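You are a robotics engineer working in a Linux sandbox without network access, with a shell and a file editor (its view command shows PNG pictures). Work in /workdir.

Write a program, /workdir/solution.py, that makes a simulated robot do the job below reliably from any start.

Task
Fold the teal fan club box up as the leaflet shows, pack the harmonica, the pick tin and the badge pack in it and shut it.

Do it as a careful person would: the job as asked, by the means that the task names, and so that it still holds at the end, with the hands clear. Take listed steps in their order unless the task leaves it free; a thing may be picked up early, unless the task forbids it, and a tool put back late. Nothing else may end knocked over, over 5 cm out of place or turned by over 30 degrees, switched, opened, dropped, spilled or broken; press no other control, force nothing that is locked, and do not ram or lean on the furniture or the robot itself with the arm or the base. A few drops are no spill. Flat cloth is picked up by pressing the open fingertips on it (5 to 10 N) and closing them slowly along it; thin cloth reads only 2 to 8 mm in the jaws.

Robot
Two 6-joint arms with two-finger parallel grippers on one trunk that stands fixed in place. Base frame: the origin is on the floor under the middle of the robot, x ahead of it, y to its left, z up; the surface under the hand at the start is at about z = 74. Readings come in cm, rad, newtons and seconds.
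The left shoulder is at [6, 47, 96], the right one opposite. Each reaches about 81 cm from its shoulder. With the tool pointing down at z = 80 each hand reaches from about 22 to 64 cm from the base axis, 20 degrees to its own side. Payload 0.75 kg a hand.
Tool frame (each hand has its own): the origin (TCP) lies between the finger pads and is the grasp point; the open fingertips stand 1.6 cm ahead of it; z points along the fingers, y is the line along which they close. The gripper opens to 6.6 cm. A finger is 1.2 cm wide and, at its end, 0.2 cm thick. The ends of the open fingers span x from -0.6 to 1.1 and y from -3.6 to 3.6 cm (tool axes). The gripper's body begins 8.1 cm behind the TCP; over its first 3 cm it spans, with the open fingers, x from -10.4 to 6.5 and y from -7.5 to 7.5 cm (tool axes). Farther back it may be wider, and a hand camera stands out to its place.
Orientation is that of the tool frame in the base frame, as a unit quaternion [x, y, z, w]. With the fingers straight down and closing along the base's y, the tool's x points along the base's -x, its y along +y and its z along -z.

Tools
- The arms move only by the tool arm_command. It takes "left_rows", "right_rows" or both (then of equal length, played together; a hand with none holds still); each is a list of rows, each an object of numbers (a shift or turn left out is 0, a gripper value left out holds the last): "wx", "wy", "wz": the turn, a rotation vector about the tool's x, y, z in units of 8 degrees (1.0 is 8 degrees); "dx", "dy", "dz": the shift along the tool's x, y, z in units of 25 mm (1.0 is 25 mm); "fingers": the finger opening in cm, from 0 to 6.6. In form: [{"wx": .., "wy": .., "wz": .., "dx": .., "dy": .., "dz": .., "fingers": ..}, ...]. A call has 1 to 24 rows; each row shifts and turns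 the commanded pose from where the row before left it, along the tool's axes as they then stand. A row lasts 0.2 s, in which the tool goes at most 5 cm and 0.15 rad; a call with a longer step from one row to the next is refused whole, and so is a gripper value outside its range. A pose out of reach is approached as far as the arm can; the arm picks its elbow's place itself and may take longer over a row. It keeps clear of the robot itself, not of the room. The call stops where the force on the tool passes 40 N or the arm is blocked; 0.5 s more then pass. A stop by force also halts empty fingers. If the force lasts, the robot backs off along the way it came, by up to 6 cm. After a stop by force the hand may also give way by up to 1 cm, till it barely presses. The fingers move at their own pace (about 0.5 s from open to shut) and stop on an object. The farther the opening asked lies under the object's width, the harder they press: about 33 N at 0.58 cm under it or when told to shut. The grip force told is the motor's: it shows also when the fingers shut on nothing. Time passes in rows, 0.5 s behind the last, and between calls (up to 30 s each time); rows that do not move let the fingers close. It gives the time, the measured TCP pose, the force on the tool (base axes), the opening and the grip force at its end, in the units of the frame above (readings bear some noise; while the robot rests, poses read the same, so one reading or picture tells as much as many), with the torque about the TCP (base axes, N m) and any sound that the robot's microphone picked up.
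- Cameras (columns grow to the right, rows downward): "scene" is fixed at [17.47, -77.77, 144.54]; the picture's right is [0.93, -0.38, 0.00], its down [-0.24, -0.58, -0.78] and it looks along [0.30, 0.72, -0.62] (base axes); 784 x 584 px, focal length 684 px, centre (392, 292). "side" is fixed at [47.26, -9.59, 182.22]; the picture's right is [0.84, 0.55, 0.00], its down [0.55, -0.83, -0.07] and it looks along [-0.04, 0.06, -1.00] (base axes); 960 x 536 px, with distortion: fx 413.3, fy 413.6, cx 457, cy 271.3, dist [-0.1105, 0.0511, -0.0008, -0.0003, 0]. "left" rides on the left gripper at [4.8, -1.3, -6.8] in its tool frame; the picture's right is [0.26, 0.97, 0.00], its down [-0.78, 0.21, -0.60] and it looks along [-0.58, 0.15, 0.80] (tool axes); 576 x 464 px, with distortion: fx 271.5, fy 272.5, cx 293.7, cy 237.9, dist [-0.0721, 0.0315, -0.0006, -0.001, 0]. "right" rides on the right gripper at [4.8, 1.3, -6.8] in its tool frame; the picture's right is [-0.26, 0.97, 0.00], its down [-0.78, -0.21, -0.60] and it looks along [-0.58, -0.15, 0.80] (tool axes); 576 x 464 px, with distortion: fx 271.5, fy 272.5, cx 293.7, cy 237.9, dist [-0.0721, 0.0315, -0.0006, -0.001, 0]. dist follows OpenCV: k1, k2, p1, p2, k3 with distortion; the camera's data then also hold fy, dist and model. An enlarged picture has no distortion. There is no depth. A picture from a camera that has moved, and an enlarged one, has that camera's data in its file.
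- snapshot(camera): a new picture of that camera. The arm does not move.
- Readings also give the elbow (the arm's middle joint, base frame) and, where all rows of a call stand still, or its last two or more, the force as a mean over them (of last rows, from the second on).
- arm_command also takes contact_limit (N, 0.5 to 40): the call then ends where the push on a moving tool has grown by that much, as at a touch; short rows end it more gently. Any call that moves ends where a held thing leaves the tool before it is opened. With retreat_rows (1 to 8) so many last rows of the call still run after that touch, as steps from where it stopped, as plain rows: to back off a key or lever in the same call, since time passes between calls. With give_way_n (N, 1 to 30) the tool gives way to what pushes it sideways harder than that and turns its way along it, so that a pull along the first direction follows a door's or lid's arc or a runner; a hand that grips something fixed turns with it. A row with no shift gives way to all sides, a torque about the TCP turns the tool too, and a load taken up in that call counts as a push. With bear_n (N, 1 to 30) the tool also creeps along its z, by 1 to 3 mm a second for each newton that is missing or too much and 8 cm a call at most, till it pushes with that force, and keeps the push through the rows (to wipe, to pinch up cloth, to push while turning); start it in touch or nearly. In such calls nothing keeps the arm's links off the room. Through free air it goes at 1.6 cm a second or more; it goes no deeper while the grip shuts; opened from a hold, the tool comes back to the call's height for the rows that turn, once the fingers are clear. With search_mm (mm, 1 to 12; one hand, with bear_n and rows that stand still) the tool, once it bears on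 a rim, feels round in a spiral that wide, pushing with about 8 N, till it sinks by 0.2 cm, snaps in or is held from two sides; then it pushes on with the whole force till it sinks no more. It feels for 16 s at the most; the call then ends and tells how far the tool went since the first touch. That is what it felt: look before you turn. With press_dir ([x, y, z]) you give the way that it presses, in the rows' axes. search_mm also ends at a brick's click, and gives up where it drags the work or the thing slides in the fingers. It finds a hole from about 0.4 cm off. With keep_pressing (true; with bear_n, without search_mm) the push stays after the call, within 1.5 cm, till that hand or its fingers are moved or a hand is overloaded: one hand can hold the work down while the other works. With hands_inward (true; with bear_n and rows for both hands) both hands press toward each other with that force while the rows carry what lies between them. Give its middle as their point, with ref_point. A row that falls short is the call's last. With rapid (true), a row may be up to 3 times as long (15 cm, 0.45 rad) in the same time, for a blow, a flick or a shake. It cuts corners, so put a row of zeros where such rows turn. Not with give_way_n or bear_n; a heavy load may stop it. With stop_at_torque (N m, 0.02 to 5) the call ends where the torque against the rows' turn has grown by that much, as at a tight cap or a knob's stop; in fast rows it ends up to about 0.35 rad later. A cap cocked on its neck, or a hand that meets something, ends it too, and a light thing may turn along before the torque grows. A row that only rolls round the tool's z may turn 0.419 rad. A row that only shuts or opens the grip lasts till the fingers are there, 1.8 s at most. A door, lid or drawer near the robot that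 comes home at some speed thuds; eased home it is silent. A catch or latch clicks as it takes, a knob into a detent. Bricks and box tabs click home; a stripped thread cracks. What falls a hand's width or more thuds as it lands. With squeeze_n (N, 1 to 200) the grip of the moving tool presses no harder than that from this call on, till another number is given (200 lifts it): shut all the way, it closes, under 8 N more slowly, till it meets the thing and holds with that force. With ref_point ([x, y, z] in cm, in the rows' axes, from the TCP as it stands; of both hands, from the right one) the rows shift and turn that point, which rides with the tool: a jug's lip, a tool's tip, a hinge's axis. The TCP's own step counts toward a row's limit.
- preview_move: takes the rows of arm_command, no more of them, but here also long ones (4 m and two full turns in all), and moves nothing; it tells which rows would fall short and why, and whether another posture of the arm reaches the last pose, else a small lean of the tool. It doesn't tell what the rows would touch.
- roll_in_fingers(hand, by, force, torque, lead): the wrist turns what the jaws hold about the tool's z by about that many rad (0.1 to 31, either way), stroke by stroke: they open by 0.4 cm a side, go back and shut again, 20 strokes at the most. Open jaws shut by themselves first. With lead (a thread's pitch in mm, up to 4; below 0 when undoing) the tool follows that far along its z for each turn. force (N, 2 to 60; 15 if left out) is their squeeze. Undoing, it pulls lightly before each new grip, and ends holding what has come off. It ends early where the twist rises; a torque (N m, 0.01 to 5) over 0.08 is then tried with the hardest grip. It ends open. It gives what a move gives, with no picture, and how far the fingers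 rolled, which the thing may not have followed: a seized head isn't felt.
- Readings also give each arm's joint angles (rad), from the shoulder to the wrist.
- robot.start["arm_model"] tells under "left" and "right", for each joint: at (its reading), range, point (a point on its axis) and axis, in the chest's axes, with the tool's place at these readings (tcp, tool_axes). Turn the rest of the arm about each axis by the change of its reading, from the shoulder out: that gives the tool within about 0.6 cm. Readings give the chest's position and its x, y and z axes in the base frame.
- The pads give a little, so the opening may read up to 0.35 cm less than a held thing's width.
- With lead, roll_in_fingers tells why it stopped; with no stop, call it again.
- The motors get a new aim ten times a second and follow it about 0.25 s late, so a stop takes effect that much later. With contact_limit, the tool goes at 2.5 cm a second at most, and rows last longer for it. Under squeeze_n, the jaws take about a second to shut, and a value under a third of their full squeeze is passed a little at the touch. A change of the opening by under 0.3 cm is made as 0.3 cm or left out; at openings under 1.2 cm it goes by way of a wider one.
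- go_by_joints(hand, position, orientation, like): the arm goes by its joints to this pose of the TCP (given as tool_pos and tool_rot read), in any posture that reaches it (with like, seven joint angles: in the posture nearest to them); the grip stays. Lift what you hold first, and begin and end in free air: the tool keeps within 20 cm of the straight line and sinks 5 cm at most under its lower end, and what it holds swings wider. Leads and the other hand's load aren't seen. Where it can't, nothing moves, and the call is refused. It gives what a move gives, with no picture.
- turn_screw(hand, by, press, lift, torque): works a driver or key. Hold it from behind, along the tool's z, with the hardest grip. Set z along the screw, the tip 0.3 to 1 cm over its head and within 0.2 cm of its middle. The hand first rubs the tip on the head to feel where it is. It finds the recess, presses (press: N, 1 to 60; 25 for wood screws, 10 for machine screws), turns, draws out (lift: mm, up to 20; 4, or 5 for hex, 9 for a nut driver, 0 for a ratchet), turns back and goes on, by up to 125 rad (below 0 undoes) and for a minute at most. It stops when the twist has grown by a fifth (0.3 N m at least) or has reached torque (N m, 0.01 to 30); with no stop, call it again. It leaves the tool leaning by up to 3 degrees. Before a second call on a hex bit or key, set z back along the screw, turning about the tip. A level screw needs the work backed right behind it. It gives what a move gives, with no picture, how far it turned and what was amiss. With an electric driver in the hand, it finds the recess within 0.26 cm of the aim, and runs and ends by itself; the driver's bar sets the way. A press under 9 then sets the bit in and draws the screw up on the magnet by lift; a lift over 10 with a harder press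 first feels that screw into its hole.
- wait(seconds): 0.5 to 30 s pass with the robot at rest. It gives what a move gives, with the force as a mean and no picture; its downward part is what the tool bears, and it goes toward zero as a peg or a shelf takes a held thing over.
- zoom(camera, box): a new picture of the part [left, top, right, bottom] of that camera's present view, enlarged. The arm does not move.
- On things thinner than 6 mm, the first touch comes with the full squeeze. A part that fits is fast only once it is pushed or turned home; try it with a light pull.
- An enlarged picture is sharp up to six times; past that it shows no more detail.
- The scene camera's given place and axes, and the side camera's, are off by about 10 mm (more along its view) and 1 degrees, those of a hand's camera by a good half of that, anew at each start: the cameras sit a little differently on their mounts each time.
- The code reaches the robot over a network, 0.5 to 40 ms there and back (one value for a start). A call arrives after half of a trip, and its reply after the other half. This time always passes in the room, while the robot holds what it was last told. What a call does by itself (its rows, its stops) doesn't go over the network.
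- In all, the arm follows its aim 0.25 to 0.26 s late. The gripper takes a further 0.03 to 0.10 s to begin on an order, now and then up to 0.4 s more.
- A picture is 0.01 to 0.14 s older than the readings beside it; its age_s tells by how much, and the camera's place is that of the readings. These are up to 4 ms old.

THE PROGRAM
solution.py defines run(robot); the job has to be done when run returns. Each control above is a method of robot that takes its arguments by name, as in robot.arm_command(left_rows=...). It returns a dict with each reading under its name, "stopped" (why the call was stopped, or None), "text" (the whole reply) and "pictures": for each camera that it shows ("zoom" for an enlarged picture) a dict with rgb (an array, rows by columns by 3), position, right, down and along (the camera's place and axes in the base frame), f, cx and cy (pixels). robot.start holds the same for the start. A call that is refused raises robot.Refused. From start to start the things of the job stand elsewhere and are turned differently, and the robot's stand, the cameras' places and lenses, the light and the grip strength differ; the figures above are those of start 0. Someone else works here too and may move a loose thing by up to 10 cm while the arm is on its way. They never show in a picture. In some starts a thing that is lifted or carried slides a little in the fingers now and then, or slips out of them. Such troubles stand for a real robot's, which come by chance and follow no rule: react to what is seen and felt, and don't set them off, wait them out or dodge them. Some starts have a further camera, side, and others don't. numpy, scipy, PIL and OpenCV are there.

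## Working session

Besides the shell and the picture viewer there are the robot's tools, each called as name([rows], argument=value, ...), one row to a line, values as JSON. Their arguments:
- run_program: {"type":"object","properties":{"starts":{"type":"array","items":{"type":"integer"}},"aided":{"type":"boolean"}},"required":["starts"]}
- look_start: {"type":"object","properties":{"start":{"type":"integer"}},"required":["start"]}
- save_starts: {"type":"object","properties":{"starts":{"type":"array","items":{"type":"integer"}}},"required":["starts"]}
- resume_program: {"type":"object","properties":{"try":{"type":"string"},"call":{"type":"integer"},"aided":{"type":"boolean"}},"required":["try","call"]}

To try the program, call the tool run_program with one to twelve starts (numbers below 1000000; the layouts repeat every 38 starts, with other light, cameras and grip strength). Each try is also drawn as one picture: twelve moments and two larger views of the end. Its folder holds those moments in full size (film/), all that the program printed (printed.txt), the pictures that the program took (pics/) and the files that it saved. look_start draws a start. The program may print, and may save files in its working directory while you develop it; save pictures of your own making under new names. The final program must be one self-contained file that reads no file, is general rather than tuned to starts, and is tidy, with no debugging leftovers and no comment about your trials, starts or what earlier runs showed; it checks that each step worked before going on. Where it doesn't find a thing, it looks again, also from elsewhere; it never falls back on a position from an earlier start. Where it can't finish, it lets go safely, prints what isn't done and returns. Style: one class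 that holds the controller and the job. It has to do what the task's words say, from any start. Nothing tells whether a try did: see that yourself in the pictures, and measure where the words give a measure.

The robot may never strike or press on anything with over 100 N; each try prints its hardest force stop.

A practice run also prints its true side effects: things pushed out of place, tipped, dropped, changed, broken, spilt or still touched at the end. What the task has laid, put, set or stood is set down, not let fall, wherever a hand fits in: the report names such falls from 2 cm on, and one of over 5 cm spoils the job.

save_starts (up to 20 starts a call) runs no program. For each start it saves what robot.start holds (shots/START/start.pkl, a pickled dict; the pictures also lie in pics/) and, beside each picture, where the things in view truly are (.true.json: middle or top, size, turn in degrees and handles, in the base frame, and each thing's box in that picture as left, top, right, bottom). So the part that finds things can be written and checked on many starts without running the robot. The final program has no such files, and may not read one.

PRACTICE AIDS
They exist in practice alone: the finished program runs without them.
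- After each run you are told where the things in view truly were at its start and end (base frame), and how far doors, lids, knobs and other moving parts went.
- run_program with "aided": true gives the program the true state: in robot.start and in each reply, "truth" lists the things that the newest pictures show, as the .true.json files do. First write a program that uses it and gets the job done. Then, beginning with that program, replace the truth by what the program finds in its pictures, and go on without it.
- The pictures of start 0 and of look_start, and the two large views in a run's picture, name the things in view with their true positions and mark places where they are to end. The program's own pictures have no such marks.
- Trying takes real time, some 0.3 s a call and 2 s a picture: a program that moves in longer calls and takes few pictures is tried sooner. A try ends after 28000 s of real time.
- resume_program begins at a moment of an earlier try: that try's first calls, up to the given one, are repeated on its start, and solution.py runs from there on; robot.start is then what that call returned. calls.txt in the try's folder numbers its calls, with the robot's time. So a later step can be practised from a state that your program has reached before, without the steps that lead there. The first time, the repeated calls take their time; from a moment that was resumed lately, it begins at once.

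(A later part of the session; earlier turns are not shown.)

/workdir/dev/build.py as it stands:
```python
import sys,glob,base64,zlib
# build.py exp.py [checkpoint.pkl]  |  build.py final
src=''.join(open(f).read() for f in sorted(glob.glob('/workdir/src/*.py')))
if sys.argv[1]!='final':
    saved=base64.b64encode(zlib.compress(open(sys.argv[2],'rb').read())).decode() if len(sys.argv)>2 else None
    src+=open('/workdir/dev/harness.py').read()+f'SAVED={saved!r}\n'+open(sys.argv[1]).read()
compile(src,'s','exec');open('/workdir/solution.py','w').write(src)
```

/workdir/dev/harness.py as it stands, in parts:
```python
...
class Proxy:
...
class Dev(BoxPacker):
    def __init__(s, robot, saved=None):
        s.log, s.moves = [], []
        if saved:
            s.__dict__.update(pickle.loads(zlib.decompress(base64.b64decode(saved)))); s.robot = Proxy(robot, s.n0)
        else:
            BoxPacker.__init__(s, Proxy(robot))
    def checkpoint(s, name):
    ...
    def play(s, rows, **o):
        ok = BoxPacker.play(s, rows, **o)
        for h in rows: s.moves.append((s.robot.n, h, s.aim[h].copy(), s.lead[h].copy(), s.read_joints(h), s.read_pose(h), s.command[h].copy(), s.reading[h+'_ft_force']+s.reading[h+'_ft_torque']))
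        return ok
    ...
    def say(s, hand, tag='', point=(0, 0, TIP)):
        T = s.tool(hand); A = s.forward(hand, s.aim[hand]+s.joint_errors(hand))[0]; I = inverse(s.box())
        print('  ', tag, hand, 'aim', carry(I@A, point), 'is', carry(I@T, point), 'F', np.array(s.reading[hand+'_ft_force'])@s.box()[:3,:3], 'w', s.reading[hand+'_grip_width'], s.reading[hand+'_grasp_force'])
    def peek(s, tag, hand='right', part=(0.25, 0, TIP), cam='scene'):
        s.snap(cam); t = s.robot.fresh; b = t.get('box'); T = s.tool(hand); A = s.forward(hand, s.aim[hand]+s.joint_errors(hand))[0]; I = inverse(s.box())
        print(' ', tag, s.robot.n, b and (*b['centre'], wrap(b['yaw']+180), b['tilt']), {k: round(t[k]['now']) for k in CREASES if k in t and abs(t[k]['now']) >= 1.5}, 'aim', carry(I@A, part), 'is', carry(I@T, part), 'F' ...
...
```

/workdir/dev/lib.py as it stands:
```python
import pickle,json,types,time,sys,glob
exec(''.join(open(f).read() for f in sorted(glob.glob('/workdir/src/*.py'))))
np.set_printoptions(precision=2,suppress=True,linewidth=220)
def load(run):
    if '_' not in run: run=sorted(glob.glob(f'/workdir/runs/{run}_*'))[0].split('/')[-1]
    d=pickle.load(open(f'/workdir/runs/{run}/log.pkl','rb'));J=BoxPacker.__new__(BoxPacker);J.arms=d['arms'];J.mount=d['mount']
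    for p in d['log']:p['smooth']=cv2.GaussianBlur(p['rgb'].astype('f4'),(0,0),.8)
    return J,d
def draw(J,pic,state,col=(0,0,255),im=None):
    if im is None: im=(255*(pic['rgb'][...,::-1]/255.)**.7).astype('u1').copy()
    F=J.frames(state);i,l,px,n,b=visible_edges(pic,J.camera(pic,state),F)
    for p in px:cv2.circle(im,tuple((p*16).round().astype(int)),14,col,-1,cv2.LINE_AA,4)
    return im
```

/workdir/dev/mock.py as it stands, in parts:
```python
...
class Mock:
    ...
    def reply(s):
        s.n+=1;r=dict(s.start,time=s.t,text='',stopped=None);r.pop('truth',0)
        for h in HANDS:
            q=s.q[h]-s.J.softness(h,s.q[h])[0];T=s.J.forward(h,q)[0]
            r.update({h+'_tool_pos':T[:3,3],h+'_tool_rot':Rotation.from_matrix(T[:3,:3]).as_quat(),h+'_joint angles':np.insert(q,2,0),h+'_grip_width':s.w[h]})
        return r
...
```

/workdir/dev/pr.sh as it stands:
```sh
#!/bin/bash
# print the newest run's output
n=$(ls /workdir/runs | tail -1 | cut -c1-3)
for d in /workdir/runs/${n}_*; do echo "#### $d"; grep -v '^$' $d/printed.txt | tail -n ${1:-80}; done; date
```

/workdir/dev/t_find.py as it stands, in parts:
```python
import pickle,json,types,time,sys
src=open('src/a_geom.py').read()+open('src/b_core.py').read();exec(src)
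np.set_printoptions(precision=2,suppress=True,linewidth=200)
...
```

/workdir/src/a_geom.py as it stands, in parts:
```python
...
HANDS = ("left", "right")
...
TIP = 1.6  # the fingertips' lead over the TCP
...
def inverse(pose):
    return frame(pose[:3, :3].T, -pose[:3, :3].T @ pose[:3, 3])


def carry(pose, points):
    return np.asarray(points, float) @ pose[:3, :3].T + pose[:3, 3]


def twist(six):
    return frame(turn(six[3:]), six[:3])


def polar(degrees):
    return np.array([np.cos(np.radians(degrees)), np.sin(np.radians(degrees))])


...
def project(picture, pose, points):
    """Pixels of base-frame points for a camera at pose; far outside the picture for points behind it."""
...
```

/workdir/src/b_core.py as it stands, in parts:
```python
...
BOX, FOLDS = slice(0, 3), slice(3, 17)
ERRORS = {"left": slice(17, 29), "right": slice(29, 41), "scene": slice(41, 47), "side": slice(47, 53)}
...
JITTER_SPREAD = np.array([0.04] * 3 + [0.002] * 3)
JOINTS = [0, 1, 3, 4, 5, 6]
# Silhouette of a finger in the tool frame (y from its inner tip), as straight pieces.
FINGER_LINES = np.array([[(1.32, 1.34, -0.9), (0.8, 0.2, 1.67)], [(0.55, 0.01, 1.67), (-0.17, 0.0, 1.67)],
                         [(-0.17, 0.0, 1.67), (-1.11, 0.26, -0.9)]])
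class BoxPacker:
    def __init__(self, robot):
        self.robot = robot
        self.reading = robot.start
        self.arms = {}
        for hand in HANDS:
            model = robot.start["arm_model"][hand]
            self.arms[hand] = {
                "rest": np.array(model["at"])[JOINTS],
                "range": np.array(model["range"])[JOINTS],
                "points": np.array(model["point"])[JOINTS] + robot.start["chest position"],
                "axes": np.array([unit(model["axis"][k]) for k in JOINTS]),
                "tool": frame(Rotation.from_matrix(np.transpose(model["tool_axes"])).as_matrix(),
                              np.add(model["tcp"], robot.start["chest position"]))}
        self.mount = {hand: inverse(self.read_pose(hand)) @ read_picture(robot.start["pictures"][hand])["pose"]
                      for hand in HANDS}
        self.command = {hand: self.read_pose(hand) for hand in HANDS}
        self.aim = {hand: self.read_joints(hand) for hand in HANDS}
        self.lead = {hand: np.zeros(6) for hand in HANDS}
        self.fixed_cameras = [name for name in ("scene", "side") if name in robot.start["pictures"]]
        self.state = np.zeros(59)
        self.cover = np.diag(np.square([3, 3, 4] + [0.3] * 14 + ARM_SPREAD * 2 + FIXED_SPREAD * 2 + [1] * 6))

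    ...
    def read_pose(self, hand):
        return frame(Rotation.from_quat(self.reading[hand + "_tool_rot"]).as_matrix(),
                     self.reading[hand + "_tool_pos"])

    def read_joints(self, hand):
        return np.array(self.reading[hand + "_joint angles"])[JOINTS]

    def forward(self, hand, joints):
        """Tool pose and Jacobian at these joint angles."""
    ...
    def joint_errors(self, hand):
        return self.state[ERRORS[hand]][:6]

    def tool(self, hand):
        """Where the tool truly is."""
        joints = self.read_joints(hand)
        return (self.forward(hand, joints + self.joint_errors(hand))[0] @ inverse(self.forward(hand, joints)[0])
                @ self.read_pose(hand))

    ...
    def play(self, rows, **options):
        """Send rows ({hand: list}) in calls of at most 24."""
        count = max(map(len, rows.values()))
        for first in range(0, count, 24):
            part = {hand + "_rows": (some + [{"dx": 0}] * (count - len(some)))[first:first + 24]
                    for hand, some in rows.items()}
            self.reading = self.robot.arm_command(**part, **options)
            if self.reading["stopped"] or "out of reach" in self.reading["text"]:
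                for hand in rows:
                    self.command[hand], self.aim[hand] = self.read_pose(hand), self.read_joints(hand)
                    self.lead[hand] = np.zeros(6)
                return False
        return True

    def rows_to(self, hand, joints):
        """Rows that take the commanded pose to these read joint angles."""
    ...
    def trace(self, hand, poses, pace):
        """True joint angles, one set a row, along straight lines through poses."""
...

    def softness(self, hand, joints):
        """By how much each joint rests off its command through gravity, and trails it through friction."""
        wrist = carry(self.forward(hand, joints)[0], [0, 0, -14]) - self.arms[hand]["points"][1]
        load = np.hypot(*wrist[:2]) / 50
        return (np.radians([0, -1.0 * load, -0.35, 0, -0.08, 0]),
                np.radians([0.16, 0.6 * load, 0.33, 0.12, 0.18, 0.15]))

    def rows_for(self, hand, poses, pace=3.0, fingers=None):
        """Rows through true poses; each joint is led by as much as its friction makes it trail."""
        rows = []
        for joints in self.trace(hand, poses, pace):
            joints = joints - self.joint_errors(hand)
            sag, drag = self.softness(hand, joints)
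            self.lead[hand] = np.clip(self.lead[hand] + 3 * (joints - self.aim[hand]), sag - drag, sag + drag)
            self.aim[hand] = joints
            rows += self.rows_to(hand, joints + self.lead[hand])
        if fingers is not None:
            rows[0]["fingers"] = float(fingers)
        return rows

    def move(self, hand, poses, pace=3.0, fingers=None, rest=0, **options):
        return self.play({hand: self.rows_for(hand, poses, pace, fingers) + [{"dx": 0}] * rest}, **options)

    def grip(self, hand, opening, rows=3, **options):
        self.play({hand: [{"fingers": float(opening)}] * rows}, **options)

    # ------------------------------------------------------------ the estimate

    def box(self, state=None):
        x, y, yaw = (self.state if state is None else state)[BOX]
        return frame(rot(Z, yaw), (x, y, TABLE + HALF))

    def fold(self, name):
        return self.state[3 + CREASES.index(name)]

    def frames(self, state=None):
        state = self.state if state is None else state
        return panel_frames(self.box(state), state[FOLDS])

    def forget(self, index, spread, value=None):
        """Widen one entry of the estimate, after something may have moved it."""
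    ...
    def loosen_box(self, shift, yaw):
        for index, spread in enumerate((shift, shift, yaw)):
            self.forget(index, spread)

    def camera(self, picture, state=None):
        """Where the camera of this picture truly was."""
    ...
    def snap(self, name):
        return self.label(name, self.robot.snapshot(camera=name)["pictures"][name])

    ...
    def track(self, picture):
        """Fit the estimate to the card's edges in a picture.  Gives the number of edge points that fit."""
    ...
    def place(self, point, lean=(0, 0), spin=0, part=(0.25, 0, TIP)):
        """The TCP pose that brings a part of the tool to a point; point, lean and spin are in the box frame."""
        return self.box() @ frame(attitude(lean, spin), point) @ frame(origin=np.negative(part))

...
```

```bash
cd /workdir && python3 - <<'E'
import re
s=open('src/b_core.py').read()
old=s[s.index('    def softness('):s.index('    def grip(')]
new='''    def softness(self, hand, joints):
        """The lead that each joint needs over its aim while it turns down, and while it turns up."""
        wrist = carry(self.forward(hand, joints)[0], [0, 0, -14]) - self.arms[hand]["points"][1]
        load = np.hypot(*wrist[:2]) / 50
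        sag = np.radians([0, -1.0 * load, -0.45, 0, -0.05, 0])
        drag = np.radians([0.16, 0.35 + 0.45 * load, 0.36, 0.12, 0.18, 0.15])
        return np.array([sag - drag, sag + drag]) + self.learnt[hand]

    def rows_at(self, hand, joints, force=None):
        """Rows to these read joint angles, led for friction and for a force (N, base axes) to be exerted."""
        self.aim[hand] = joints
        low, high = self.softness(hand, joints)
        lead = (low + high + self.slack[hand] * (high - low)) / 2
        if force is not None:
            lead = lead + self.forward(hand, joints)[1][:3].T @ force / 100 / STIFFNESS
        return self.rows_to(hand, joints + lead)

    def rows_for(self, hand, poses, pace=3.0, fingers=None, force=None):
        """Rows through true poses."""
        rows = []
        for joints in self.trace(hand, poses, pace):
            joints = joints - self.joint_errors(hand)
            self.slack[hand] = np.clip(self.slack[hand] + (joints - self.aim[hand]) / np.radians(0.12), -1, 1)
            rows += self.rows_at(hand, joints, force)
        if fingers is not None:
            rows[0]["fingers"] = float(fingers)
        return rows

    def move(self, hand, poses, pace=3.0, fingers=None, rest=0, force=None, **options):
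        return self.play({hand: self.rows_for(hand, poses, pace, fingers, force) + [{"dx": 0}] * rest}, **options)

    def lag(self, hand):
        """From the TCP to its aim, in base axes."""
        return self.forward(hand, self.aim[hand])[0][:3, 3] - self.read_pose(hand)[:3, 3]

    def settle(self, hand, tolerance=0.1):
        """In free air, work off what friction has left between the tool and its aim."""
        for _ in range(4):
            if np.linalg.norm(self.lag(hand)) < tolerance:
                break
            miss = self.aim[hand] - self.read_joints(hand)
            self.learnt[hand] += 0.8 * miss * [self.slack[hand] == -1, self.slack[hand] == 1]
            self.slack[hand] = np.where(abs(miss) > 0.001, np.sign(miss), self.slack[hand])
            self.play({hand: self.rows_at(hand, self.aim[hand]) + [{"dx": 0}]})

'''
s=s.replace(old,new)
s=s.replace('''        self.lead = {hand: np.zeros(6) for hand in HANDS}
''','''        self.slack = {hand: np.zeros(6) for hand in HANDS}
        self.learnt = {hand: np.zeros((2, 6)) for hand in HANDS}
''').replace("self.lead[hand] = np.zeros(6)","self.slack[hand] = np.zeros(6)")
s=s.replace("JOINTS = [0, 1, 3, 4, 5, 6]\n","JOINTS = [0, 1, 3, 4, 5, 6]\nSTIFFNESS = np.array([60, 240, 260, 70, 300, 30])  # of the joints, N m per rad\n")
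open('src/b_core.py','w').write(s)
h=open('dev/harness.py').read()
h=h.replace("s.lead[h].copy()","s.slack[h].copy()").replace("s.robot = Proxy(robot, s.n0)\n","s.robot = Proxy(robot, s.n0)\n            if 'slack' not in s.__dict__: s.slack={h:np.zeros(6) for h in HANDS}; s.learnt={h:np.zeros((2,6)) for h in HANDS}\n")
open('dev/harness.py','w').write(h)
m=open('dev/mock.py').read()
m=m.replace("s.J.softness(h,s.q[h])[0]","s.J.softness(h,s.q[h]).mean(0)")
open('dev/mock.py','w').write(m)
E
cat > dev/e2.py <<'E'
def experiment(j):
    for sg,l0 in((-1,10),(1,8)):
        f=(0.25,sg*3.3,TIP);P=lambda u,w,l=l0:j.place((sg*u,-5,w),(-sg*l,0),-90,f)
        j.move('right',[P(14.,12),P(14.,3)],rest=1);j.loosen_box(.3,1);print(j.track(j.snap('right')),j.state[BOX])
        j.move('right',[P(13.8,.6)],pace=.7,rest=1);j.say('right','',f);j.settle('right');j.say('right','settled',f)
        j.move('right',[P(13.8,-.2)],pace=.3);j.say('right','touch',f)
        z0=carry(inverse(j.box())@j.tool('right'),f)[2]
        j.move('right',[P(13.7,z0+.1)],pace=.3,rest=1);j.say('right','hover',f);j.settle('right',.06);j.say('right','settled',f)
        for u in(13.4,13.1,12.8):
            j.move('right',[P(u,z0+.08)],pace=.3);j.peek(f'u{u}',part=f)
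        j.snap('right')
        arc=lambda a,r:P(8.15+r*polar(a)[0],z0+r*polar(a)[1])
        j.move('right',[arc(a,4.6) for a in(5,10,15)],pace=.4);j.peek('15',part=f)
        if j.robot.fresh.get('near' if sg<0 else 'far',{'now':9})['now']<3: j.move('right',[P(14,12)]);continue
        for top in((30,60,90,120,140) if sg<0 else (45,90)):
            j.move('right',[arc(a,4.2 if top>45 else 4.6) for a in range(max(15,top-70),top+1,10)],pace=.8);j.peek(f'push{top}',part=f)
            j.move('right',[arc(a,4.2) for a in range(top,max(top-71,4),-10)]+[arc(max(top-70,5),4.2)],pace=.8);j.peek(f'back',part=f)
        j.move('right',[P(14,12)])
    print(np.degrees(j.learnt['right']))
E
python3 dev/build.py dev/e2.py runs/009_start2/ck_held2.pkl
```

```text
(no output)
```

resume_program(try="009_start2", call=35, aided=true)

```text
start 2: the program ran to its end; ended at 93 s after 39 calls; force stops 0; side effects: w box is still touched; picture: runs/010_start2/film.png
truly, at the start (base frame, cm): teal fan club box middle [39.8, -9.8, 74.1], turned 174.0 degrees; harmonica middle [49.1, 19.6, 75.8], turned 95.0 degrees; teal fan club box inside top [39.8, -9.9, 74.3], turned 174.0 degrees; pick tin middle [41.1, 18.8, 75.8], turned 95.0 degrees; badge pack middle [31.6, 18.0, 75.9], turned 95.0 degrees; teal fan club box right side middle [29.2, -8.7, 74.1], turned to -0.0 degrees (shut 90.0, open 0.0); teal fan club box right front ear middle [30.3, 2.5, 74.1], turned to -0.0 degrees (shut 90.0, open 0.0); teal fan club box right back ear middle [28.1, -19.8, 74.1], turned to 0.0 degrees (shut 90.0, open 0.0); picking board middle [39.6, 18.7, 74.4], turned 95.0 degrees; teal fan club box front wall middle [40.9, 1.3, 74.1], turned to -0.0 degrees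 (shut 90.0, open 0.0); teal fan club box back wall middle [38.7, -20.9, 74.1], turned to -0.0 degrees (shut 90.0, open 0.0); teal fan club box wall top middle [41.2, 4.2, 74.1], turned to -0.0 degrees (shut 90.0, open 0.0); teal fan club box inner wall middle [41.5, 7.0, 74.1], turned to 0.0 degrees (shut 90.0, open 0.0); teal fan club box left side middle [50.4, -10.8, 74.1], turned to -0.0 degrees (shut 90.0, open 0.0); teal fan club box right lid wing middle [28.0, -30.9, 74.1], turned to 0.0 degrees (shut 90.0, open 0.0); teal fan club box left front ear middle [51.5, 0.4, 74.1], turned to -0.0 degrees (shut 90.0, open 0.0)
truly, at the end (base frame, cm): teal fan club box middle [40.4, -10.7, 74.1], turned 174.0 degrees; harmonica middle [49.1, 19.6, 75.8], turned 95.0 degrees; teal fan club box inside top [40.4, -10.8, 74.3], turned 174.0 degrees; badge pack middle [31.6, 18.0, 75.9], turned 95.0 degrees; teal fan club box front wall middle [41.6, 0.4, 74.1], turned to 0.0 degrees (shut 90.0, open 0.0); teal fan club box wall top middle [41.9, 3.3, 74.2], turned to -0.0 degrees (shut 90.0, open 0.0); teal fan club box inner wall middle [42.2, 6.0, 74.2], turned to -0.0 degrees (shut 90.0, open 0.0); teal fan club box right front ear middle [31.0, 1.7, 74.2], turned to 0.0 degrees (shut 90.0, open 0.0); teal fan club box left front ear middle [52.2, -0.6, 74.2], turned to 0.0 degrees (shut 90.0, open 0.0); teal fan club box right side middle [29.8, -9.5, 74.2], turned to 0.9 degrees (shut 90.0, open 0.0); teal fan club box left side middle [51.0, -11.8, 74.2], turned to 0.0 degrees (shut 90.0, open 0.0); teal fan club box left back ear middle [49.8, -22.9, 74.2], turned to 0.0 degrees (shut 90.0, open 0.0); teal fan club box back wall middle [39.2, -21.8, 74.1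], turned to 0.0 degrees (shut 90.0, open 0.0); picking board middle [39.6, 18.7, 74.4], turned 95.0 degrees; teal fan club box right back ear middle [28.6, -20.6, 74.2], turned to 0.1 degrees (shut 90.0, open 0.0); fan club box leaflet middle [71.0, -9.0, 87.3], turned -83.0 degrees
truly, parts that move: teal fan club box right side turns from 90 (shut) to 0 (open) degrees: -0 at the start, -0 to 0.9 on the way, 0.9 at the end; teal fan club box right front ear turns from 90 (shut) to 0 (open) degrees: -0 at the start, -0 to -0 on the way, 0 at the end; teal fan club box right back ear turns from 90 (shut) to 0 (open) degrees: 0 at the start, 0 to 0.1 on the way, 0.1 at the end; teal fan club box front wall turns from 90 (shut) to 0 (open) degrees: -0 at the start, -0 to -0 on the way, 0 at the end; teal fan club box back wall turns from 90 (shut) to 0 (open) degrees: -0 at the start, -0 to -0 on the way, 0 at the end; teal fan club box wall top turns from 90 (shut) to 0 (open) degrees: -0 at the start, -0 to -0 on the way, -0 at the end; teal fan club box inner wall turns from 90 (shut) to 0 (open) degrees: 0 at the start, 0 to 0 on the way, -0 at the end; teal fan club box left side turns from 90 (shut) to 0 (open) degrees: -0 at the start, -0 to -0 on the way, 0 at the end
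```

```bash
cd /workdir && dev/pr.sh
```

```text
#### /workdir/runs/010_start2
100 [ 40.73 -10.29  -5.76]
    right aim [-13.8  -5.    0.6] is [-13.9   -4.89   0.49] F [-1.94 -2.71  2.5 ] w 6.59 0.1
   settled right aim [-13.8  -5.    0.6] is [-13.78  -5.05   0.54] F [ 3.15  5.64 -4.  ] w 6.59 0.1
   touch right aim [-13.8  -5.   -0.2] is [-13.75  -5.03  -0.07] F [-1.08 -0.21  6.6 ] w 6.59 0.1
   hover right aim [-13.7   -5.     0.03] is [-13.7   -4.95   0.08] F [ 1.83  2.8  -5.5 ] w 6.59 0.0
   settled right aim [-13.7   -5.     0.03] is [-13.7   -4.95   0.08] F [ 1.83  2.8  -5.5 ] w 6.59 0.0
  u13.4 44 (40.4, -10.6, 74.1, -6.0, 0) {} aim [-13.4   -5.     0.01] is [-13.34  -4.94   0.15] F [-3. -5.  2.]
  u13.1 46 (40.4, -10.6, 74.1, -6.0, 0) {} aim [-13.1   -5.     0.01] is [-13.09  -5.08   0.01] F [-3. -5.  1.]
  u12.8 48 (40.4, -10.6, 74.1, -6.0, 0) {} aim [-12.8   -5.     0.01] is [-12.88  -5.    -0.04] F [-3. -5.  2.]
  15 51 (40.4, -10.6, 74.1, -6.0, 0) {} aim [-12.59  -5.     1.12] is [-12.58  -4.86   1.11] F [-0. -0. -5.]
126 [ 40.89 -10.38  -5.58]
    right aim [13.8 -5.   0.6] is [13.86 -5.22  0.48] F [-0.19  0.89  1.8 ] w 6.59 0.0
   settled right aim [13.8 -5.   0.6] is [13.79 -4.97  0.57] F [ 2.38  2.34 -3.9 ] w 6.59 0.0
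   touch right aim [13.8 -5.  -0.2] is [13.83 -4.89  0.08] F [-6.62 -4.26  2.6 ] w 6.59 0.0
   hover right aim [13.7  -5.    0.18] is [13.7  -4.93  0.21] F [11.03  7.41 -3.2 ] w 6.59 0.1
   settled right aim [13.7  -5.    0.18] is [13.67 -4.94  0.2 ] F [-3.72 -3.08  1.1 ] w 6.59 0.0
  u13.4 66 (40.4, -10.7, 74.1, -6.0, 0) {} aim [13.4  -5.    0.16] is [13.33 -4.89  0.14] F [11.  9. -4.]
  u13.1 68 (40.4, -10.7, 74.1, -6.0, 0) {} aim [13.1  -5.    0.16] is [13.07 -4.9   0.11] F [12.  8. -4.]
  u12.8 70 (40.4, -10.7, 74.1, -6.0, 0) {} aim [12.8  -5.    0.16] is [12.81 -4.95  0.11] F [10.  8. -4.]
  15 73 (40.4, -10.7, 74.1, -6.0, 0) {} aim [12.59 -5.    1.27] is [12.6  -4.97  1.14] F [ 6.  4. -5.]
[[ 0.06 -0.16 -0.31  0.11  0.35  0.06]
 [ 0.14 -0.2  -0.27  0.01  0.15 -0.11]]
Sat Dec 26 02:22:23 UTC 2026
```

```bash
cd /workdir && ls runs/010_start2/pics/*right.png && python3 - <<'E'
exec(open('/workdir/dev/lib.py').read())
J,d=load('010')
ims=[]
for p in d['log']:
    if p['camera']=='right':
        im=draw(J,p,p.get('after',p['state']));ims.append(cv2.resize(im,None,fx=1.35,fy=1.35))
cv2.imwrite('/tmp/m.png',np.vstack([np.hstack(ims[:2]),np.hstack(ims[2:4])]))
E
```

```text
runs/010_start2/pics/045_right.png
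runs/010_start2/pics/048_right.png
runs/010_start2/pics/061_right.png
runs/010_start2/pics/066_right.png
runs/010_start2/pics/085_right.png
```

View /tmp/m.png

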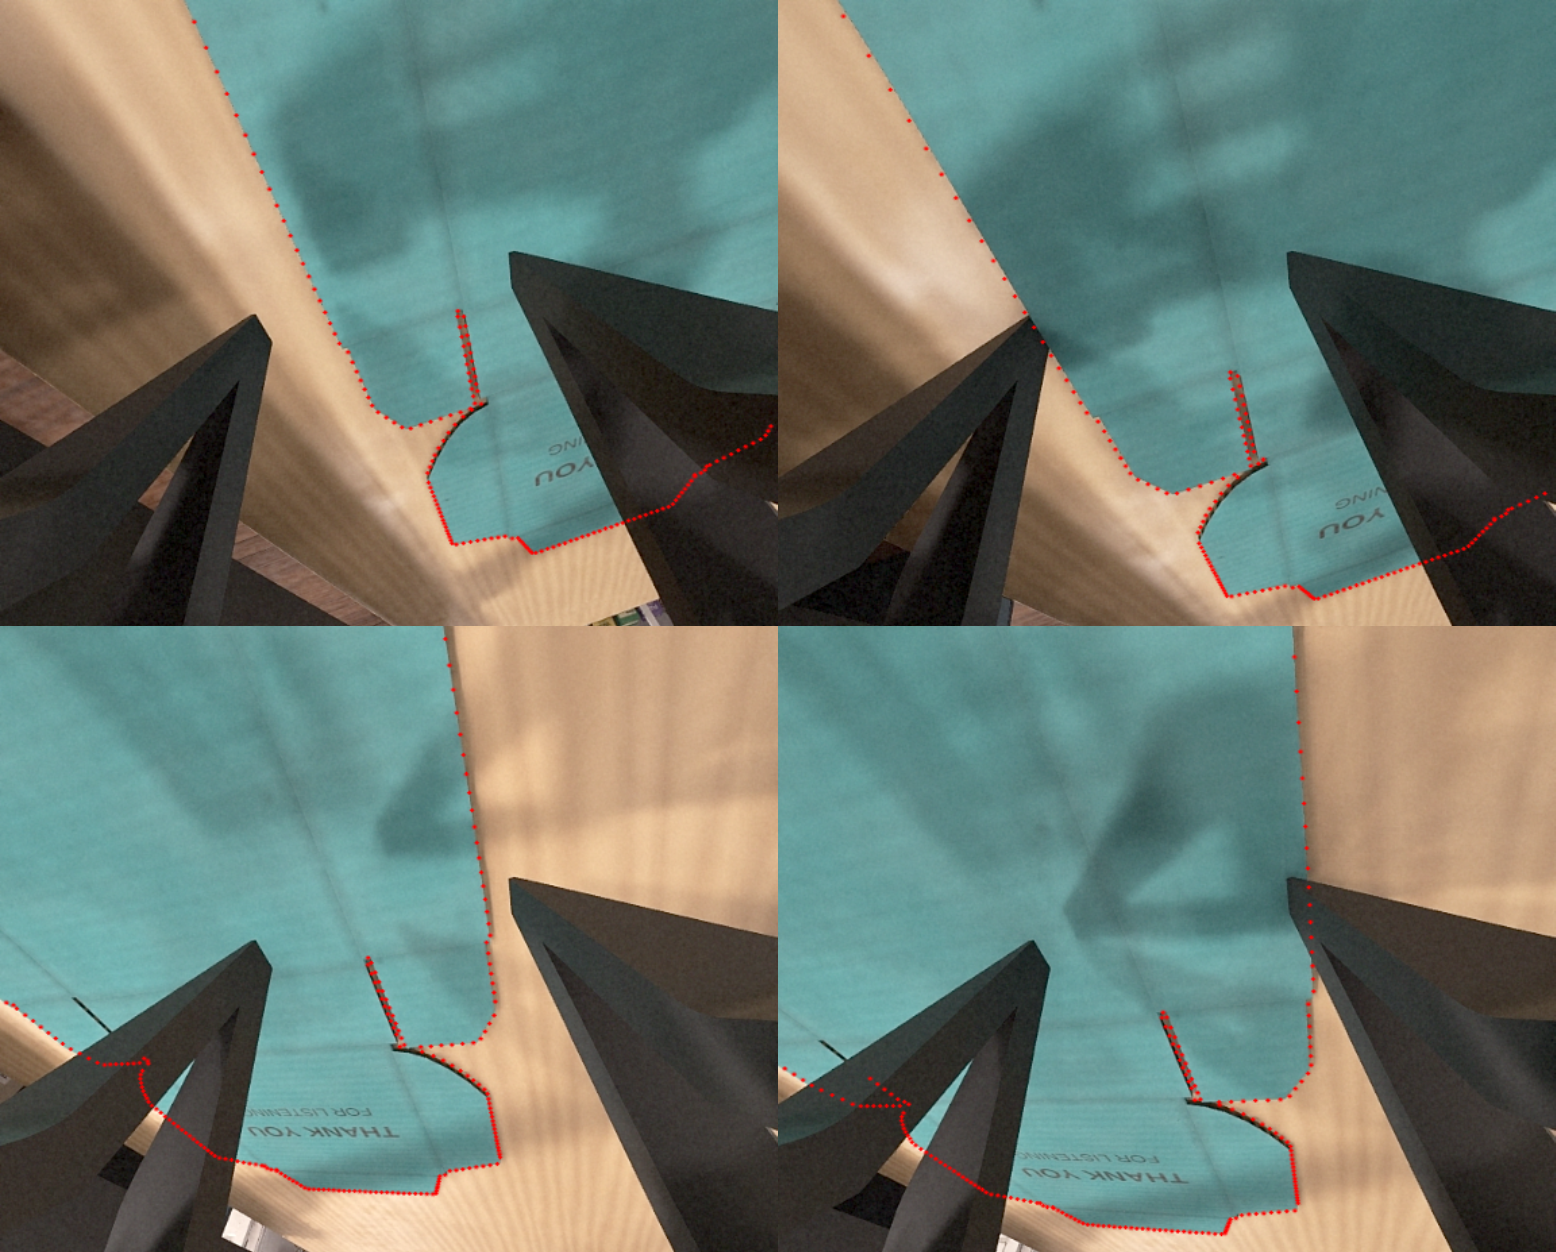

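```bash
cd /workdir && python3 - <<'E'
exec(open('/workdir/dev/lib.py').read())
J,d=load('010')
P=[p for p in d['log'] if p['camera']=='right']
p=P[1];st=p['state'];J.state=st
print(st[ERRORS['right']])
k=6;x0,y0=130,180
im=(255*(p['rgb'][...,::-1]/255.)**.5).astype('u1')[y0:y0+130,x0:x0+130]
im=cv2.resize(im,None,fx=k,fy=k,interpolation=cv2.INTER_CUBIC)
def dots(px,c):
    for q in px: cv2.circle(im,tuple(((q-(x0,y0)+.5)*k-.5).round().astype(int)),2,c,-1)
cam=J.camera(p,st)
for w,c in((-.15,(0,0,255)),(.15,(0,255,255))):
    dots(project(p,cam,carry(J.box(),[(-13.15,v,w) for v in np.arange(-8,0,.2)])),c)
pts=np.vstack([np.linspace(a,b,8) for a,b in FINGER_LINES])+[0,3.295,0]
dots(project(p,J.mount['right']@twist(st[ERRORS['right']][6:]),pts*(1,-1,1)),(255,0,0))
cv2.imwrite('/tmp/m.png',im)
E
```

```text
[ 0.01 -0.    0.01 -0.01 -0.04 -0.    0.13 -0.69  0.04  0.    0.01  0.01]
```

View /tmp/m.png

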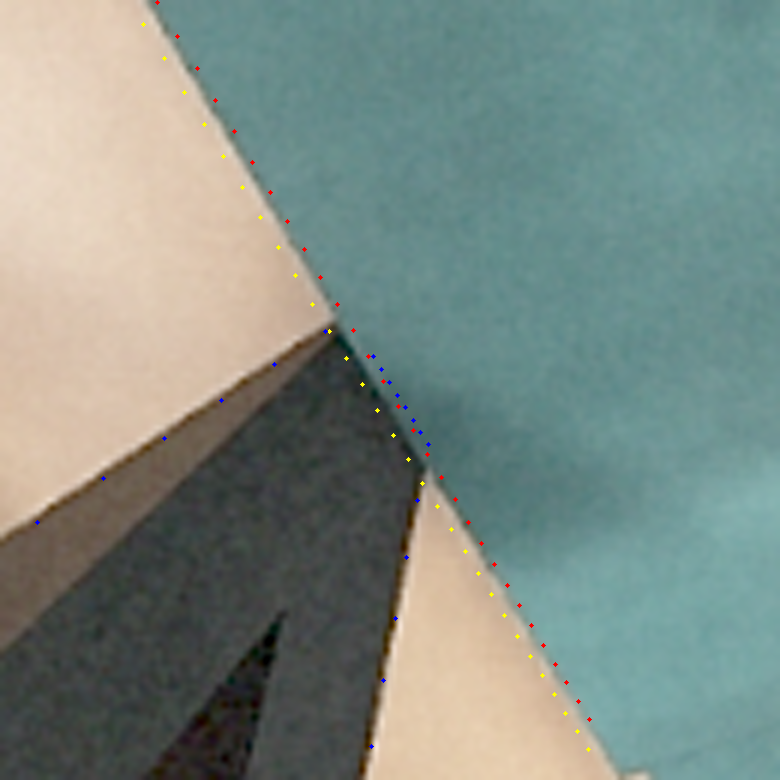

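```bash
cd /workdir && cat > dev/e2.py <<'E'
def experiment(j):
    for sg,l0 in((-1,10),(1,8)):
        f=(0.25,sg*3.3,TIP);P=lambda u,w,l=l0:j.place((sg*u,-4,w),(-sg*l,0),-90,f)
        j.move('right',[P(14.,12),P(14.,3)],rest=1);j.loosen_box(.3,1);print(j.track(j.snap('right')),j.state[BOX])
        j.move('right',[P(13.7,.6)],pace=.7,rest=1);j.settle('right');j.say('right','settled',f)
        j.move('right',[P(13.7,-.45)],pace=.3,rest=1);j.say('right','touch',f)
        z0=carry(inverse(j.box())@j.tool('right'),f)[2]
        j.move('right',[P(13.6,z0+.08)],pace=.3,rest=1);j.settle('right',.06);j.say('right','settled',f)
        for u in(13.,12.6,12.2):
            j.move('right',[P(u,z0+.04)],pace=.3);j.peek(f'u{u}',part=f)
        j.snap('right')
        arc=lambda a,r:P(8.15+r*polar(a)[0],z0+r*polar(a)[1])
        for a in(5,10,20):j.move('right',[arc(a,4.05)],pace=.3);j.peek(a,part=f)
        j.snap('right')
        if j.robot.fresh.get('near' if sg<0 else 'far',{'now':9})['now']<3: j.move('right',[P(14,12)]);continue
        for top in((30,60,90,120,140) if sg<0 else (45,90)):
            j.move('right',[arc(a,4.05) for a in range(max(20,top-70),top+1,10)],pace=.8);j.peek(f'push{top}',part=f)
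            j.move('right',[arc(a,4.2) for a in range(top,max(top-71,4),-10)]+[arc(max(top-70,5),4.2 if top>70 else 5.6)],pace=.8);j.peek(f'back',part=f)
        j.move('right',[P(14,12)])
    print(np.degrees(j.learnt['right']))
E
python3 dev/build.py dev/e2.py runs/009_start2/ck_held2.pkl
```

```text
(no output)
```

resume_program(try="009_start2", call=35, aided=true)

```text
start 2: the program ran to its end; ended at 105 s after 56 calls; force stops 0; side effects: w box is still touched; picture: runs/011_start2/film.png
truly, at the start (base frame, cm): teal fan club box middle [39.8, -9.8, 74.1], turned 174.0 degrees; harmonica middle [49.1, 19.6, 75.8], turned 95.0 degrees; teal fan club box inside top [39.8, -9.9, 74.3], turned 174.0 degrees; pick tin middle [41.1, 18.8, 75.8], turned 95.0 degrees; badge pack middle [31.6, 18.0, 75.9], turned 95.0 degrees; teal fan club box right side middle [29.2, -8.7, 74.1], turned to -0.0 degrees (shut 90.0, open 0.0); teal fan club box right front ear middle [30.3, 2.5, 74.1], turned to -0.0 degrees (shut 90.0, open 0.0); teal fan club box right back ear middle [28.1, -19.8, 74.1], turned to 0.0 degrees (shut 90.0, open 0.0); picking board middle [39.6, 18.7, 74.4], turned 95.0 degrees; teal fan club box front wall middle [40.9, 1.3, 74.1], turned to -0.0 degrees (shut 90.0, open 0.0); teal fan club box back wall middle [38.7, -20.9, 74.1], turned to -0.0 degrees (shut 90.0, open 0.0); teal fan club box wall top middle [41.2, 4.2, 74.1], turned to -0.0 degrees (shut 90.0, open 0.0); teal fan club box inner wall middle [41.5, 7.0, 74.1], turned to 0.0 degrees (shut 90.0, open 0.0); teal fan club box left side middle [50.4, -10.8, 74.1], turned to -0.0 degrees (shut 90.0, open 0.0); teal fan club box right lid wing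 middle [28.0, -30.9, 74.1], turned to 0.0 degrees (shut 90.0, open 0.0); teal fan club box left front ear middle [51.5, 0.4, 74.1], turned to -0.0 degrees (shut 90.0, open 0.0)
truly, at the end (base frame, cm): teal fan club box middle [40.2, -10.8, 74.1], turned 172.0 degrees; harmonica middle [49.1, 19.6, 75.8], turned 95.0 degrees; teal fan club box inside top [40.2, -10.9, 74.3], turned 172.0 degrees; badge pack middle [31.6, 18.0, 75.9], turned 95.0 degrees; teal fan club box front wall middle [41.7, 0.3, 74.2], turned to 0.0 degrees (shut 90.0, open 0.0); teal fan club box wall top middle [42.1, 3.1, 74.2], turned to -0.0 degrees (shut 90.0, open 0.0); teal fan club box inner wall middle [42.5, 5.9, 74.2], turned to -0.0 degrees (shut 90.0, open 0.0); teal fan club box right front ear middle [31.2, 1.8, 74.2], turned to 0.0 degrees (shut 90.0, open 0.0); teal fan club box left front ear middle [52.3, -1.1, 74.2], turned to 0.0 degrees (shut 90.0, open 0.0); teal fan club box right side middle [29.6, -9.3, 74.2], turned to 1.2 degrees (shut 90.0, open 0.0); teal fan club box left side middle [50.8, -12.2, 74.2], turned to 1.3 degrees (shut 90.0, open 0.0); teal fan club box left back ear middle [49.2, -23.3, 74.2], turned to 0.0 degrees (shut 90.0, open 0.0); teal fan club box back wall middle [38.7, -21.8, 74.1], turned to -0.0 degrees (shut 90.0, open 0.0); fan club box leaflet middle [71.0, -9.0, 87.3], turned -83.0 degrees; picking board middle [39.6, 18.7, 74.4], turned 95.0 degrees; teal fan club box right back ear middle [28.1, -20.3, 74.2], turned to 0.1 degrees (shut 90.0, open 0.0)
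truly, parts that move: teal fan club box right side turns from 90 (shut) to 0 (open) degrees: -0 at the start, -0 to 1.2 on the way, 1.2 at the end; teal fan club box right front ear turns from 90 (shut) to 0 (open) degrees: -0 at the start, -0 to -0 on the way, 0 at the end; teal fan club box right back ear turns from 90 (shut) to 0 (open) degrees: 0 at the start, 0 to 0.1 on the way, 0.1 at the end; teal fan club box front wall turns from 90 (shut) to 0 (open) degrees: -0 at the start, -0 to -0 on the way, 0 at the end; teal fan club box back wall turns from 90 (shut) to 0 (open) degrees: -0 at the start, -0 to -0 on the way, -0 at the end; teal fan club box wall top turns from 90 (shut) to 0 (open) degrees: -0 at the start, -0 to -0 on the way, -0 at the end; teal fan club box inner wall turns from 90 (shut) to 0 (open) degrees: 0 at the start, 0 to 0 on the way, -0 at the end; teal fan club box left side turns from 90 (shut) to 0 (open) degrees: -0 at the start, -0 to 1.3 on the way, 1.3 at the end
```

```bash
cd /workdir && dev/pr.sh
```

```text
#### /workdir/runs/011_start2
103 [ 40.73 -10.29  -5.75]
   settled right aim [-13.7  -4.    0.6] is [-13.72  -3.68   0.76] F [ 1.16  2.43 -4.5 ] w 6.59 0.1
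   touch right aim [-13.7   -4.    -0.45] is [-13.81  -3.75  -0.07] F [-3.52 -6.99 11.6 ] w 6.59 0.0
   settled right aim [-13.6   -4.     0.01] is [-13.49  -3.96  -0.03] F [ 1.6   3.08 -3.3 ] w 6.59 0.1
  u13.0 50 (40.4, -10.6, 74.1, -6.0, 0) {} aim [-13.    -4.    -0.03] is [-13.05  -4.12  -0.04] F [-4. -5.  3.]
  u12.6 52 (40.4, -10.6, 74.1, -6.0, 0) {} aim [-12.6   -4.    -0.03] is [-12.98  -4.07  -0.04] F [-3. -7.  5.]
  u12.2 54 (40.4, -10.6, 74.1, -6.0, 0) {} aim [-12.2   -4.    -0.03] is [-12.82  -4.02  -0.06] F [-6. -6.  3.]
  5 57 (40.7, -10.6, 74.2, -5.0, 0) {} aim [-12.18  -4.     0.29] is [-12.51  -4.21   0.01] F [-1.  2. -5.]
  10 59 (40.7, -10.6, 74.1, -5.0, 0) {} aim [-12.14  -4.     0.64] is [-12.15  -4.22   0.49] F [ 0. -1. -4.]
  20 61 (40.7, -10.6, 74.1, -5.0, 0) {} aim [-11.96  -4.     1.32] is [-12.05  -4.29   1.09] F [ 0.  0. -4.]
126 [ 41.19 -10.35  -4.55]
   settled right aim [13.7 -4.   0.6] is [13.66 -3.96  0.56] F [-8.47 -6.99  1.4 ] w 6.59 0.0
   touch right aim [13.7  -4.   -0.45] is [13.94 -3.73 -0.2 ] F [-7.99 -6.76  3.8 ] w 6.59 0.1
   settled right aim [13.6  -4.   -0.12] is [13.62 -4.01 -0.12] F [-10.37  -7.05   1.7 ] w 6.59 0.1
  u13.0 78 (40.7, -10.7, 74.1, -5.0, 0) {} aim [13.   -4.   -0.16] is [13.21 -4.15 -0.1 ] F [14.  9. -4.]
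  u12.6 80 (40.5, -10.7, 74.1, -6.0, 0) {} aim [12.6  -4.   -0.16] is [13.08 -4.34 -0.1 ] F [13.  8. -3.]
  u12.2 82 (40.4, -10.7, 74.1, -7.0, 0) {} aim [12.2  -4.   -0.16] is [12.88 -4.54 -0.09] F [13.  8. -3.]
  5 85 (40.2, -10.8, 74.1, -8.0, 0) {} aim [12.18 -4.    0.15] is [12.6  -4.86 -0.04] F [ 5.  1. -5.]
  10 87 (40.2, -10.8, 74.2, -8.0, 0) {} aim [12.14 -4.    0.5 ] is [11.92 -3.87  0.38] F [ 8.  6. -4.]
  20 89 (40.2, -10.8, 74.1, -8.0, 0) {} aim [11.96 -4.    1.18] is [11.89 -3.91  1.15] F [10.  8. -4.]
[[-0.09  0.1  -1.01  0.22  0.47  0.07]
 [ 0.05  0.37 -0.58 -0.02  0.57 -0.07]]
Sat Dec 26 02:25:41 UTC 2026
```

```bash
cd /workdir && cat > dev/e2.py <<'E'
def experiment(j):
    j.move('left',[j.place((0,6.5,-.9),(10,-30),0)],pace=.7);j.say('left')
    for sg,l0,pace in((-1,12,1.5),(1,8,.3)):
        f=(0.25,sg*3.3,TIP);P=lambda u,w,l=l0:j.place((sg*u,-2,w),(-sg*l,0),-90,f)
        j.move('right',[P(14.,12),P(14.,3)],rest=1);j.loosen_box(.3,1);print(j.track(j.snap('right')),j.state[BOX])
        j.move('right',[P(13.7,.6)],pace=.7,rest=1)
        j.move('right',[P(13.7,-.45)],pace=.3,rest=1);j.say('right','touch',f)
        z0=carry(inverse(j.box())@j.tool('right'),f)[2]
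        for k in range(4):
            j.move('right',[P(13.6,z0+.04)],pace=.5,rest=1)
            j.move('right',[P(12.3,z0+.0)],pace=.5);j.peek('in',part=f)
            j.move('right',[P(12.1,z0+1.2)],pace=pace);j.peek('up',part=f)
            if j.robot.fresh.get('near' if sg<0 else 'far',{'now':0})['now']>8: break
            j.move('right',[P(13.7,1.2)],pace=1)
        else: j.move('right',[P(14,12)]);continue
        j.snap('right')
        arc=lambda a,r:P(8.15+r*polar(a)[0],z0+r*polar(a)[1])
        for top in((30,60,90,120,140) if sg<0 else (45,90)):
            j.move('right',[arc(a,4.05) for a in range(max(20,top-70),top+1,10)],pace=.8);j.peek(f'push{top}',part=f)
            j.move('right',[arc(a,4.2) for a in range(top,max(top-71,4),-10)]+[arc(max(top-70,5),4.2 if top>70 else 5.6)],pace=.8);j.peek(f'back',part=f)
        j.move('right',[P(14,12)])
E
python3 dev/build.py dev/e2.py runs/009_start2/ck_held2.pkl; python3 dev/mock.py 2
```

```text
MOCK call 42 hands/stand/table [3.05 2.93 2.26]
MOCK call 44 hands/stand/table [2.26 4.35 2.26]
MOCK call 46 hands/stand/table [3.42 3.06 2.26]
MOCK call 48 hands/stand/table [3.05 2.93 2.26]
MOCK call 50 hands/stand/table [2.26 4.35 2.26]
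MOCK call 52 hands/stand/table [3.42 3.06 2.26]
MOCK call 54 hands/stand/table [3.05 2.93 2.26]
MOCK call 56 hands/stand/table [2.26 4.35 2.26]
MOCK call 58 hands/stand/table [3.42 3.06 2.26]
MOCK call 60 hands/stand/table [3.05 2.93 2.26]
MOCK call 62 hands/stand/table [2.26 4.35 2.26]
MOCK call 64 hands/stand/table [3.42 3.06 2.26]
ok 94 56
```

resume_program(try="009_start2", call=35, aided=true)

```text
start 2: the program ran to its end; ended at 112 s after 59 calls; force stops 0; side effects: w box is still touched; picture: runs/012_start2/film.png
truly, at the start (base frame, cm): teal fan club box middle [39.8, -9.8, 74.1], turned 174.0 degrees; harmonica middle [49.1, 19.6, 75.8], turned 95.0 degrees; teal fan club box inside top [39.8, -9.9, 74.3], turned 174.0 degrees; pick tin middle [41.1, 18.8, 75.8], turned 95.0 degrees; badge pack middle [31.6, 18.0, 75.9], turned 95.0 degrees; teal fan club box right side middle [29.2, -8.7, 74.1], turned to -0.0 degrees (shut 90.0, open 0.0); teal fan club box right front ear middle [30.3, 2.5, 74.1], turned to -0.0 degrees (shut 90.0, open 0.0); teal fan club box right back ear middle [28.1, -19.8, 74.1], turned to 0.0 degrees (shut 90.0, open 0.0); picking board middle [39.6, 18.7, 74.4], turned 95.0 degrees; teal fan club box front wall middle [40.9, 1.3, 74.1], turned to -0.0 degrees (shut 90.0, open 0.0); teal fan club box back wall middle [38.7, -20.9, 74.1], turned to -0.0 degrees (shut 90.0, open 0.0); teal fan club box wall top middle [41.2, 4.2, 74.1], turned to -0.0 degrees (shut 90.0, open 0.0); teal fan club box inner wall middle [41.5, 7.0, 74.1], turned to 0.0 degrees (shut 90.0, open 0.0); teal fan club box left side middle [50.4, -10.8, 74.1], turned to -0.0 degrees (shut 90.0, open 0.0); teal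 fan club box right lid wing middle [28.0, -30.9, 74.1], turned to 0.0 degrees (shut 90.0, open 0.0); teal fan club box left front ear middle [51.5, 0.4, 74.1], turned to -0.0 degrees (shut 90.0, open 0.0)
truly, at the end (base frame, cm): teal fan club box middle [40.4, -12.0, 74.1], turned 170.0 degrees; harmonica middle [49.1, 19.6, 75.8], turned 95.0 degrees; teal fan club box inside top [40.4, -12.2, 74.3], turned 170.0 degrees; badge pack middle [31.6, 18.0, 75.9], turned 95.0 degrees; teal fan club box front wall middle [42.3, -1.0, 74.2], turned to 0.4 degrees (shut 90.0, open 0.0); teal fan club box wall top middle [42.8, 1.8, 74.2], turned to 0.0 degrees (shut 90.0, open 0.0); teal fan club box inner wall middle [43.2, 4.6, 74.2], turned to -0.0 degrees (shut 90.0, open 0.0); teal fan club box right front ear middle [31.8, 0.9, 74.2], turned to 0.1 degrees (shut 90.0, open 0.0); teal fan club box left front ear middle [52.8, -2.7, 74.2], turned to 0.3 degrees (shut 90.0, open 0.0); teal fan club box right side middle [29.9, -10.2, 74.2], turned to 1.1 degrees (shut 90.0, open 0.0); teal fan club box left side middle [50.9, -13.8, 74.2], turned to 0.9 degrees (shut 90.0, open 0.0); teal fan club box left back ear middle [49.0, -24.8, 74.2], turned to 0.0 degrees (shut 90.0, open 0.0); teal fan club box back wall middle [38.5, -23.0, 74.1], turned to -0.0 degrees (shut 90.0, open 0.0); fan club box leaflet middle [71.0, -9.0, 87.3], turned -83.0 degrees; teal fan club box right back ear middle [28.0, -21.2, 74.2], turned to 0.1 degrees (shut 90.0, open 0.0); picking board middle [39.6, 18.7, 74.4], turned 95.0 degrees
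truly, parts that move: teal fan club box right side turns from 90 (shut) to 0 (open) degrees: -0 at the start, -0 to 7.2 on the way, 1.1 at the end; teal fan club box right front ear turns from 90 (shut) to 0 (open) degrees: -0 at the start, -0 to 0.1 on the way, 0.1 at the end; teal fan club box right back ear turns from 90 (shut) to 0 (open) degrees: 0 at the start, 0 to 0.1 on the way, 0.1 at the end; teal fan club box front wall turns from 90 (shut) to 0 (open) degrees: -0 at the start, -0 to 0.4 on the way, 0.4 at the end; teal fan club box back wall turns from 90 (shut) to 0 (open) degrees: -0 at the start, -0.6 to -0 on the way, -0 at the end; teal fan club box wall top turns from 90 (shut) to 0 (open) degrees: -0 at the start, -0 to -0 on the way, 0 at the end; teal fan club box inner wall turns from 90 (shut) to 0 (open) degrees: 0 at the start, 0 to 0 on the way, -0 at the end; teal fan club box left side turns from 90 (shut) to 0 (open) degrees: -0 at the start, -0 to 6.7 on the way, 0.9 at the end
```

```bash
cd /workdir && dev/pr.sh
```

```text
#### /workdir/runs/012_start2
    left aim [ 0.25  6.51 -0.86] is [0.77 6.26 0.45] F [-7.97  9.24 12.7 ] w 0.0 21.1
110 [ 41.38 -11.17  -6.29]
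   touch right aim [-13.7   -2.    -0.45] is [-13.8   -2.16  -0.06] F [-3.56 -6.93 17.8 ] w 6.59 0.1
  in 43 (41.0, -11.6, 74.1, -7.0, 0) {} aim [-12.3   -2.    -0.06] is [-12.97  -1.93  -0.06] F [-4. -7.  2.]
  up 45 (41.0, -11.6, 74.1, -7.0, 0) {} aim [-12.1   -2.     1.14] is [-12.13  -2.06   0.93] F [-0. -1. -4.]
  in 49 (41.0, -11.6, 74.1, -7.0, 0) {} aim [-12.3   -2.    -0.06] is [-13.01  -1.78  -0.06] F [-6. -6.  5.]
  up 51 (41.1, -11.7, 74.2, -6.0, 0) {'near': 7} aim [-12.1   -2.     1.14] is [-12.69  -1.93   0.56] F [-3.  0. -6.]
  in 55 (41.1, -11.7, 74.1, -6.0, 0) {} aim [-12.3   -2.    -0.06] is [-13.51  -1.73  -0.05] F [-9. -9. 10.]
  up 57 (41.2, -11.7, 74.1, -6.0, 0) {} aim [-12.1   -2.     1.14] is [-12.23  -1.95   0.94] F [-1. -0. -4.]
  in 61 (41.2, -11.7, 74.1, -6.0, 0) {} aim [-12.3   -2.    -0.06] is [-13.43  -1.77  -0.08] F [-6. -6.  4.]
  up 63 (41.3, -11.7, 74.1, -5.0, 0) {} aim [-12.1   -2.     1.14] is [-12.24  -1.99   0.8 ] F [ 0. -1. -4.]
129 [ 41.83 -11.34  -4.8 ]
   touch right aim [13.7  -2.   -0.45] is [13.88 -2.24 -0.23] F [-13.51  -9.97   9.1 ] w 6.51 0.1
  in 72 (41.1, -11.8, 74.1, -6.0, 0) {} aim [12.3  -2.   -0.23] is [13.04 -2.6  -0.22] F [15.  8. -4.]
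  up 74 (40.9, -11.8, 74.1, -7.0, 0) {} aim [12.1  -2.    0.97] is [11.96 -1.88  0.67] F [11.  8. -5.]
  in 78 (40.9, -11.8, 74.1, -7.0, 0) {} aim [12.3  -2.   -0.23] is [12.82 -2.19 -0.23] F [15. 10. -3.]
  up 80 (40.6, -11.9, 74.2, -8.0, 0) {'far': 7} aim [12.1  -2.    0.97] is [12.54 -2.56  0.32] F [14.  8. -6.]
  in 84 (40.6, -11.9, 74.1, -9.0, 0) {} aim [12.3  -2.   -0.23] is [12.77 -2.14 -0.21] F [13.  9. -2.]
  up 86 (40.5, -12.0, 74.1, -9.0, 0) {} aim [12.1  -2.    0.97] is [12.03 -2.05  0.63] F [ 6.  3. -4.]
  in 90 (40.5, -12.0, 74.1, -9.0, 0) {} aim [12.3  -2.   -0.23] is [12.65 -2.2  -0.21] F [13.  8. -2.]
  up 92 (40.4, -12.0, 74.2, -10.0, 0) {} aim [12.1  -2.    0.97] is [12.08 -1.9   0.7 ] F [11.  8. -5.]
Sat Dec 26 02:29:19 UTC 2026
```

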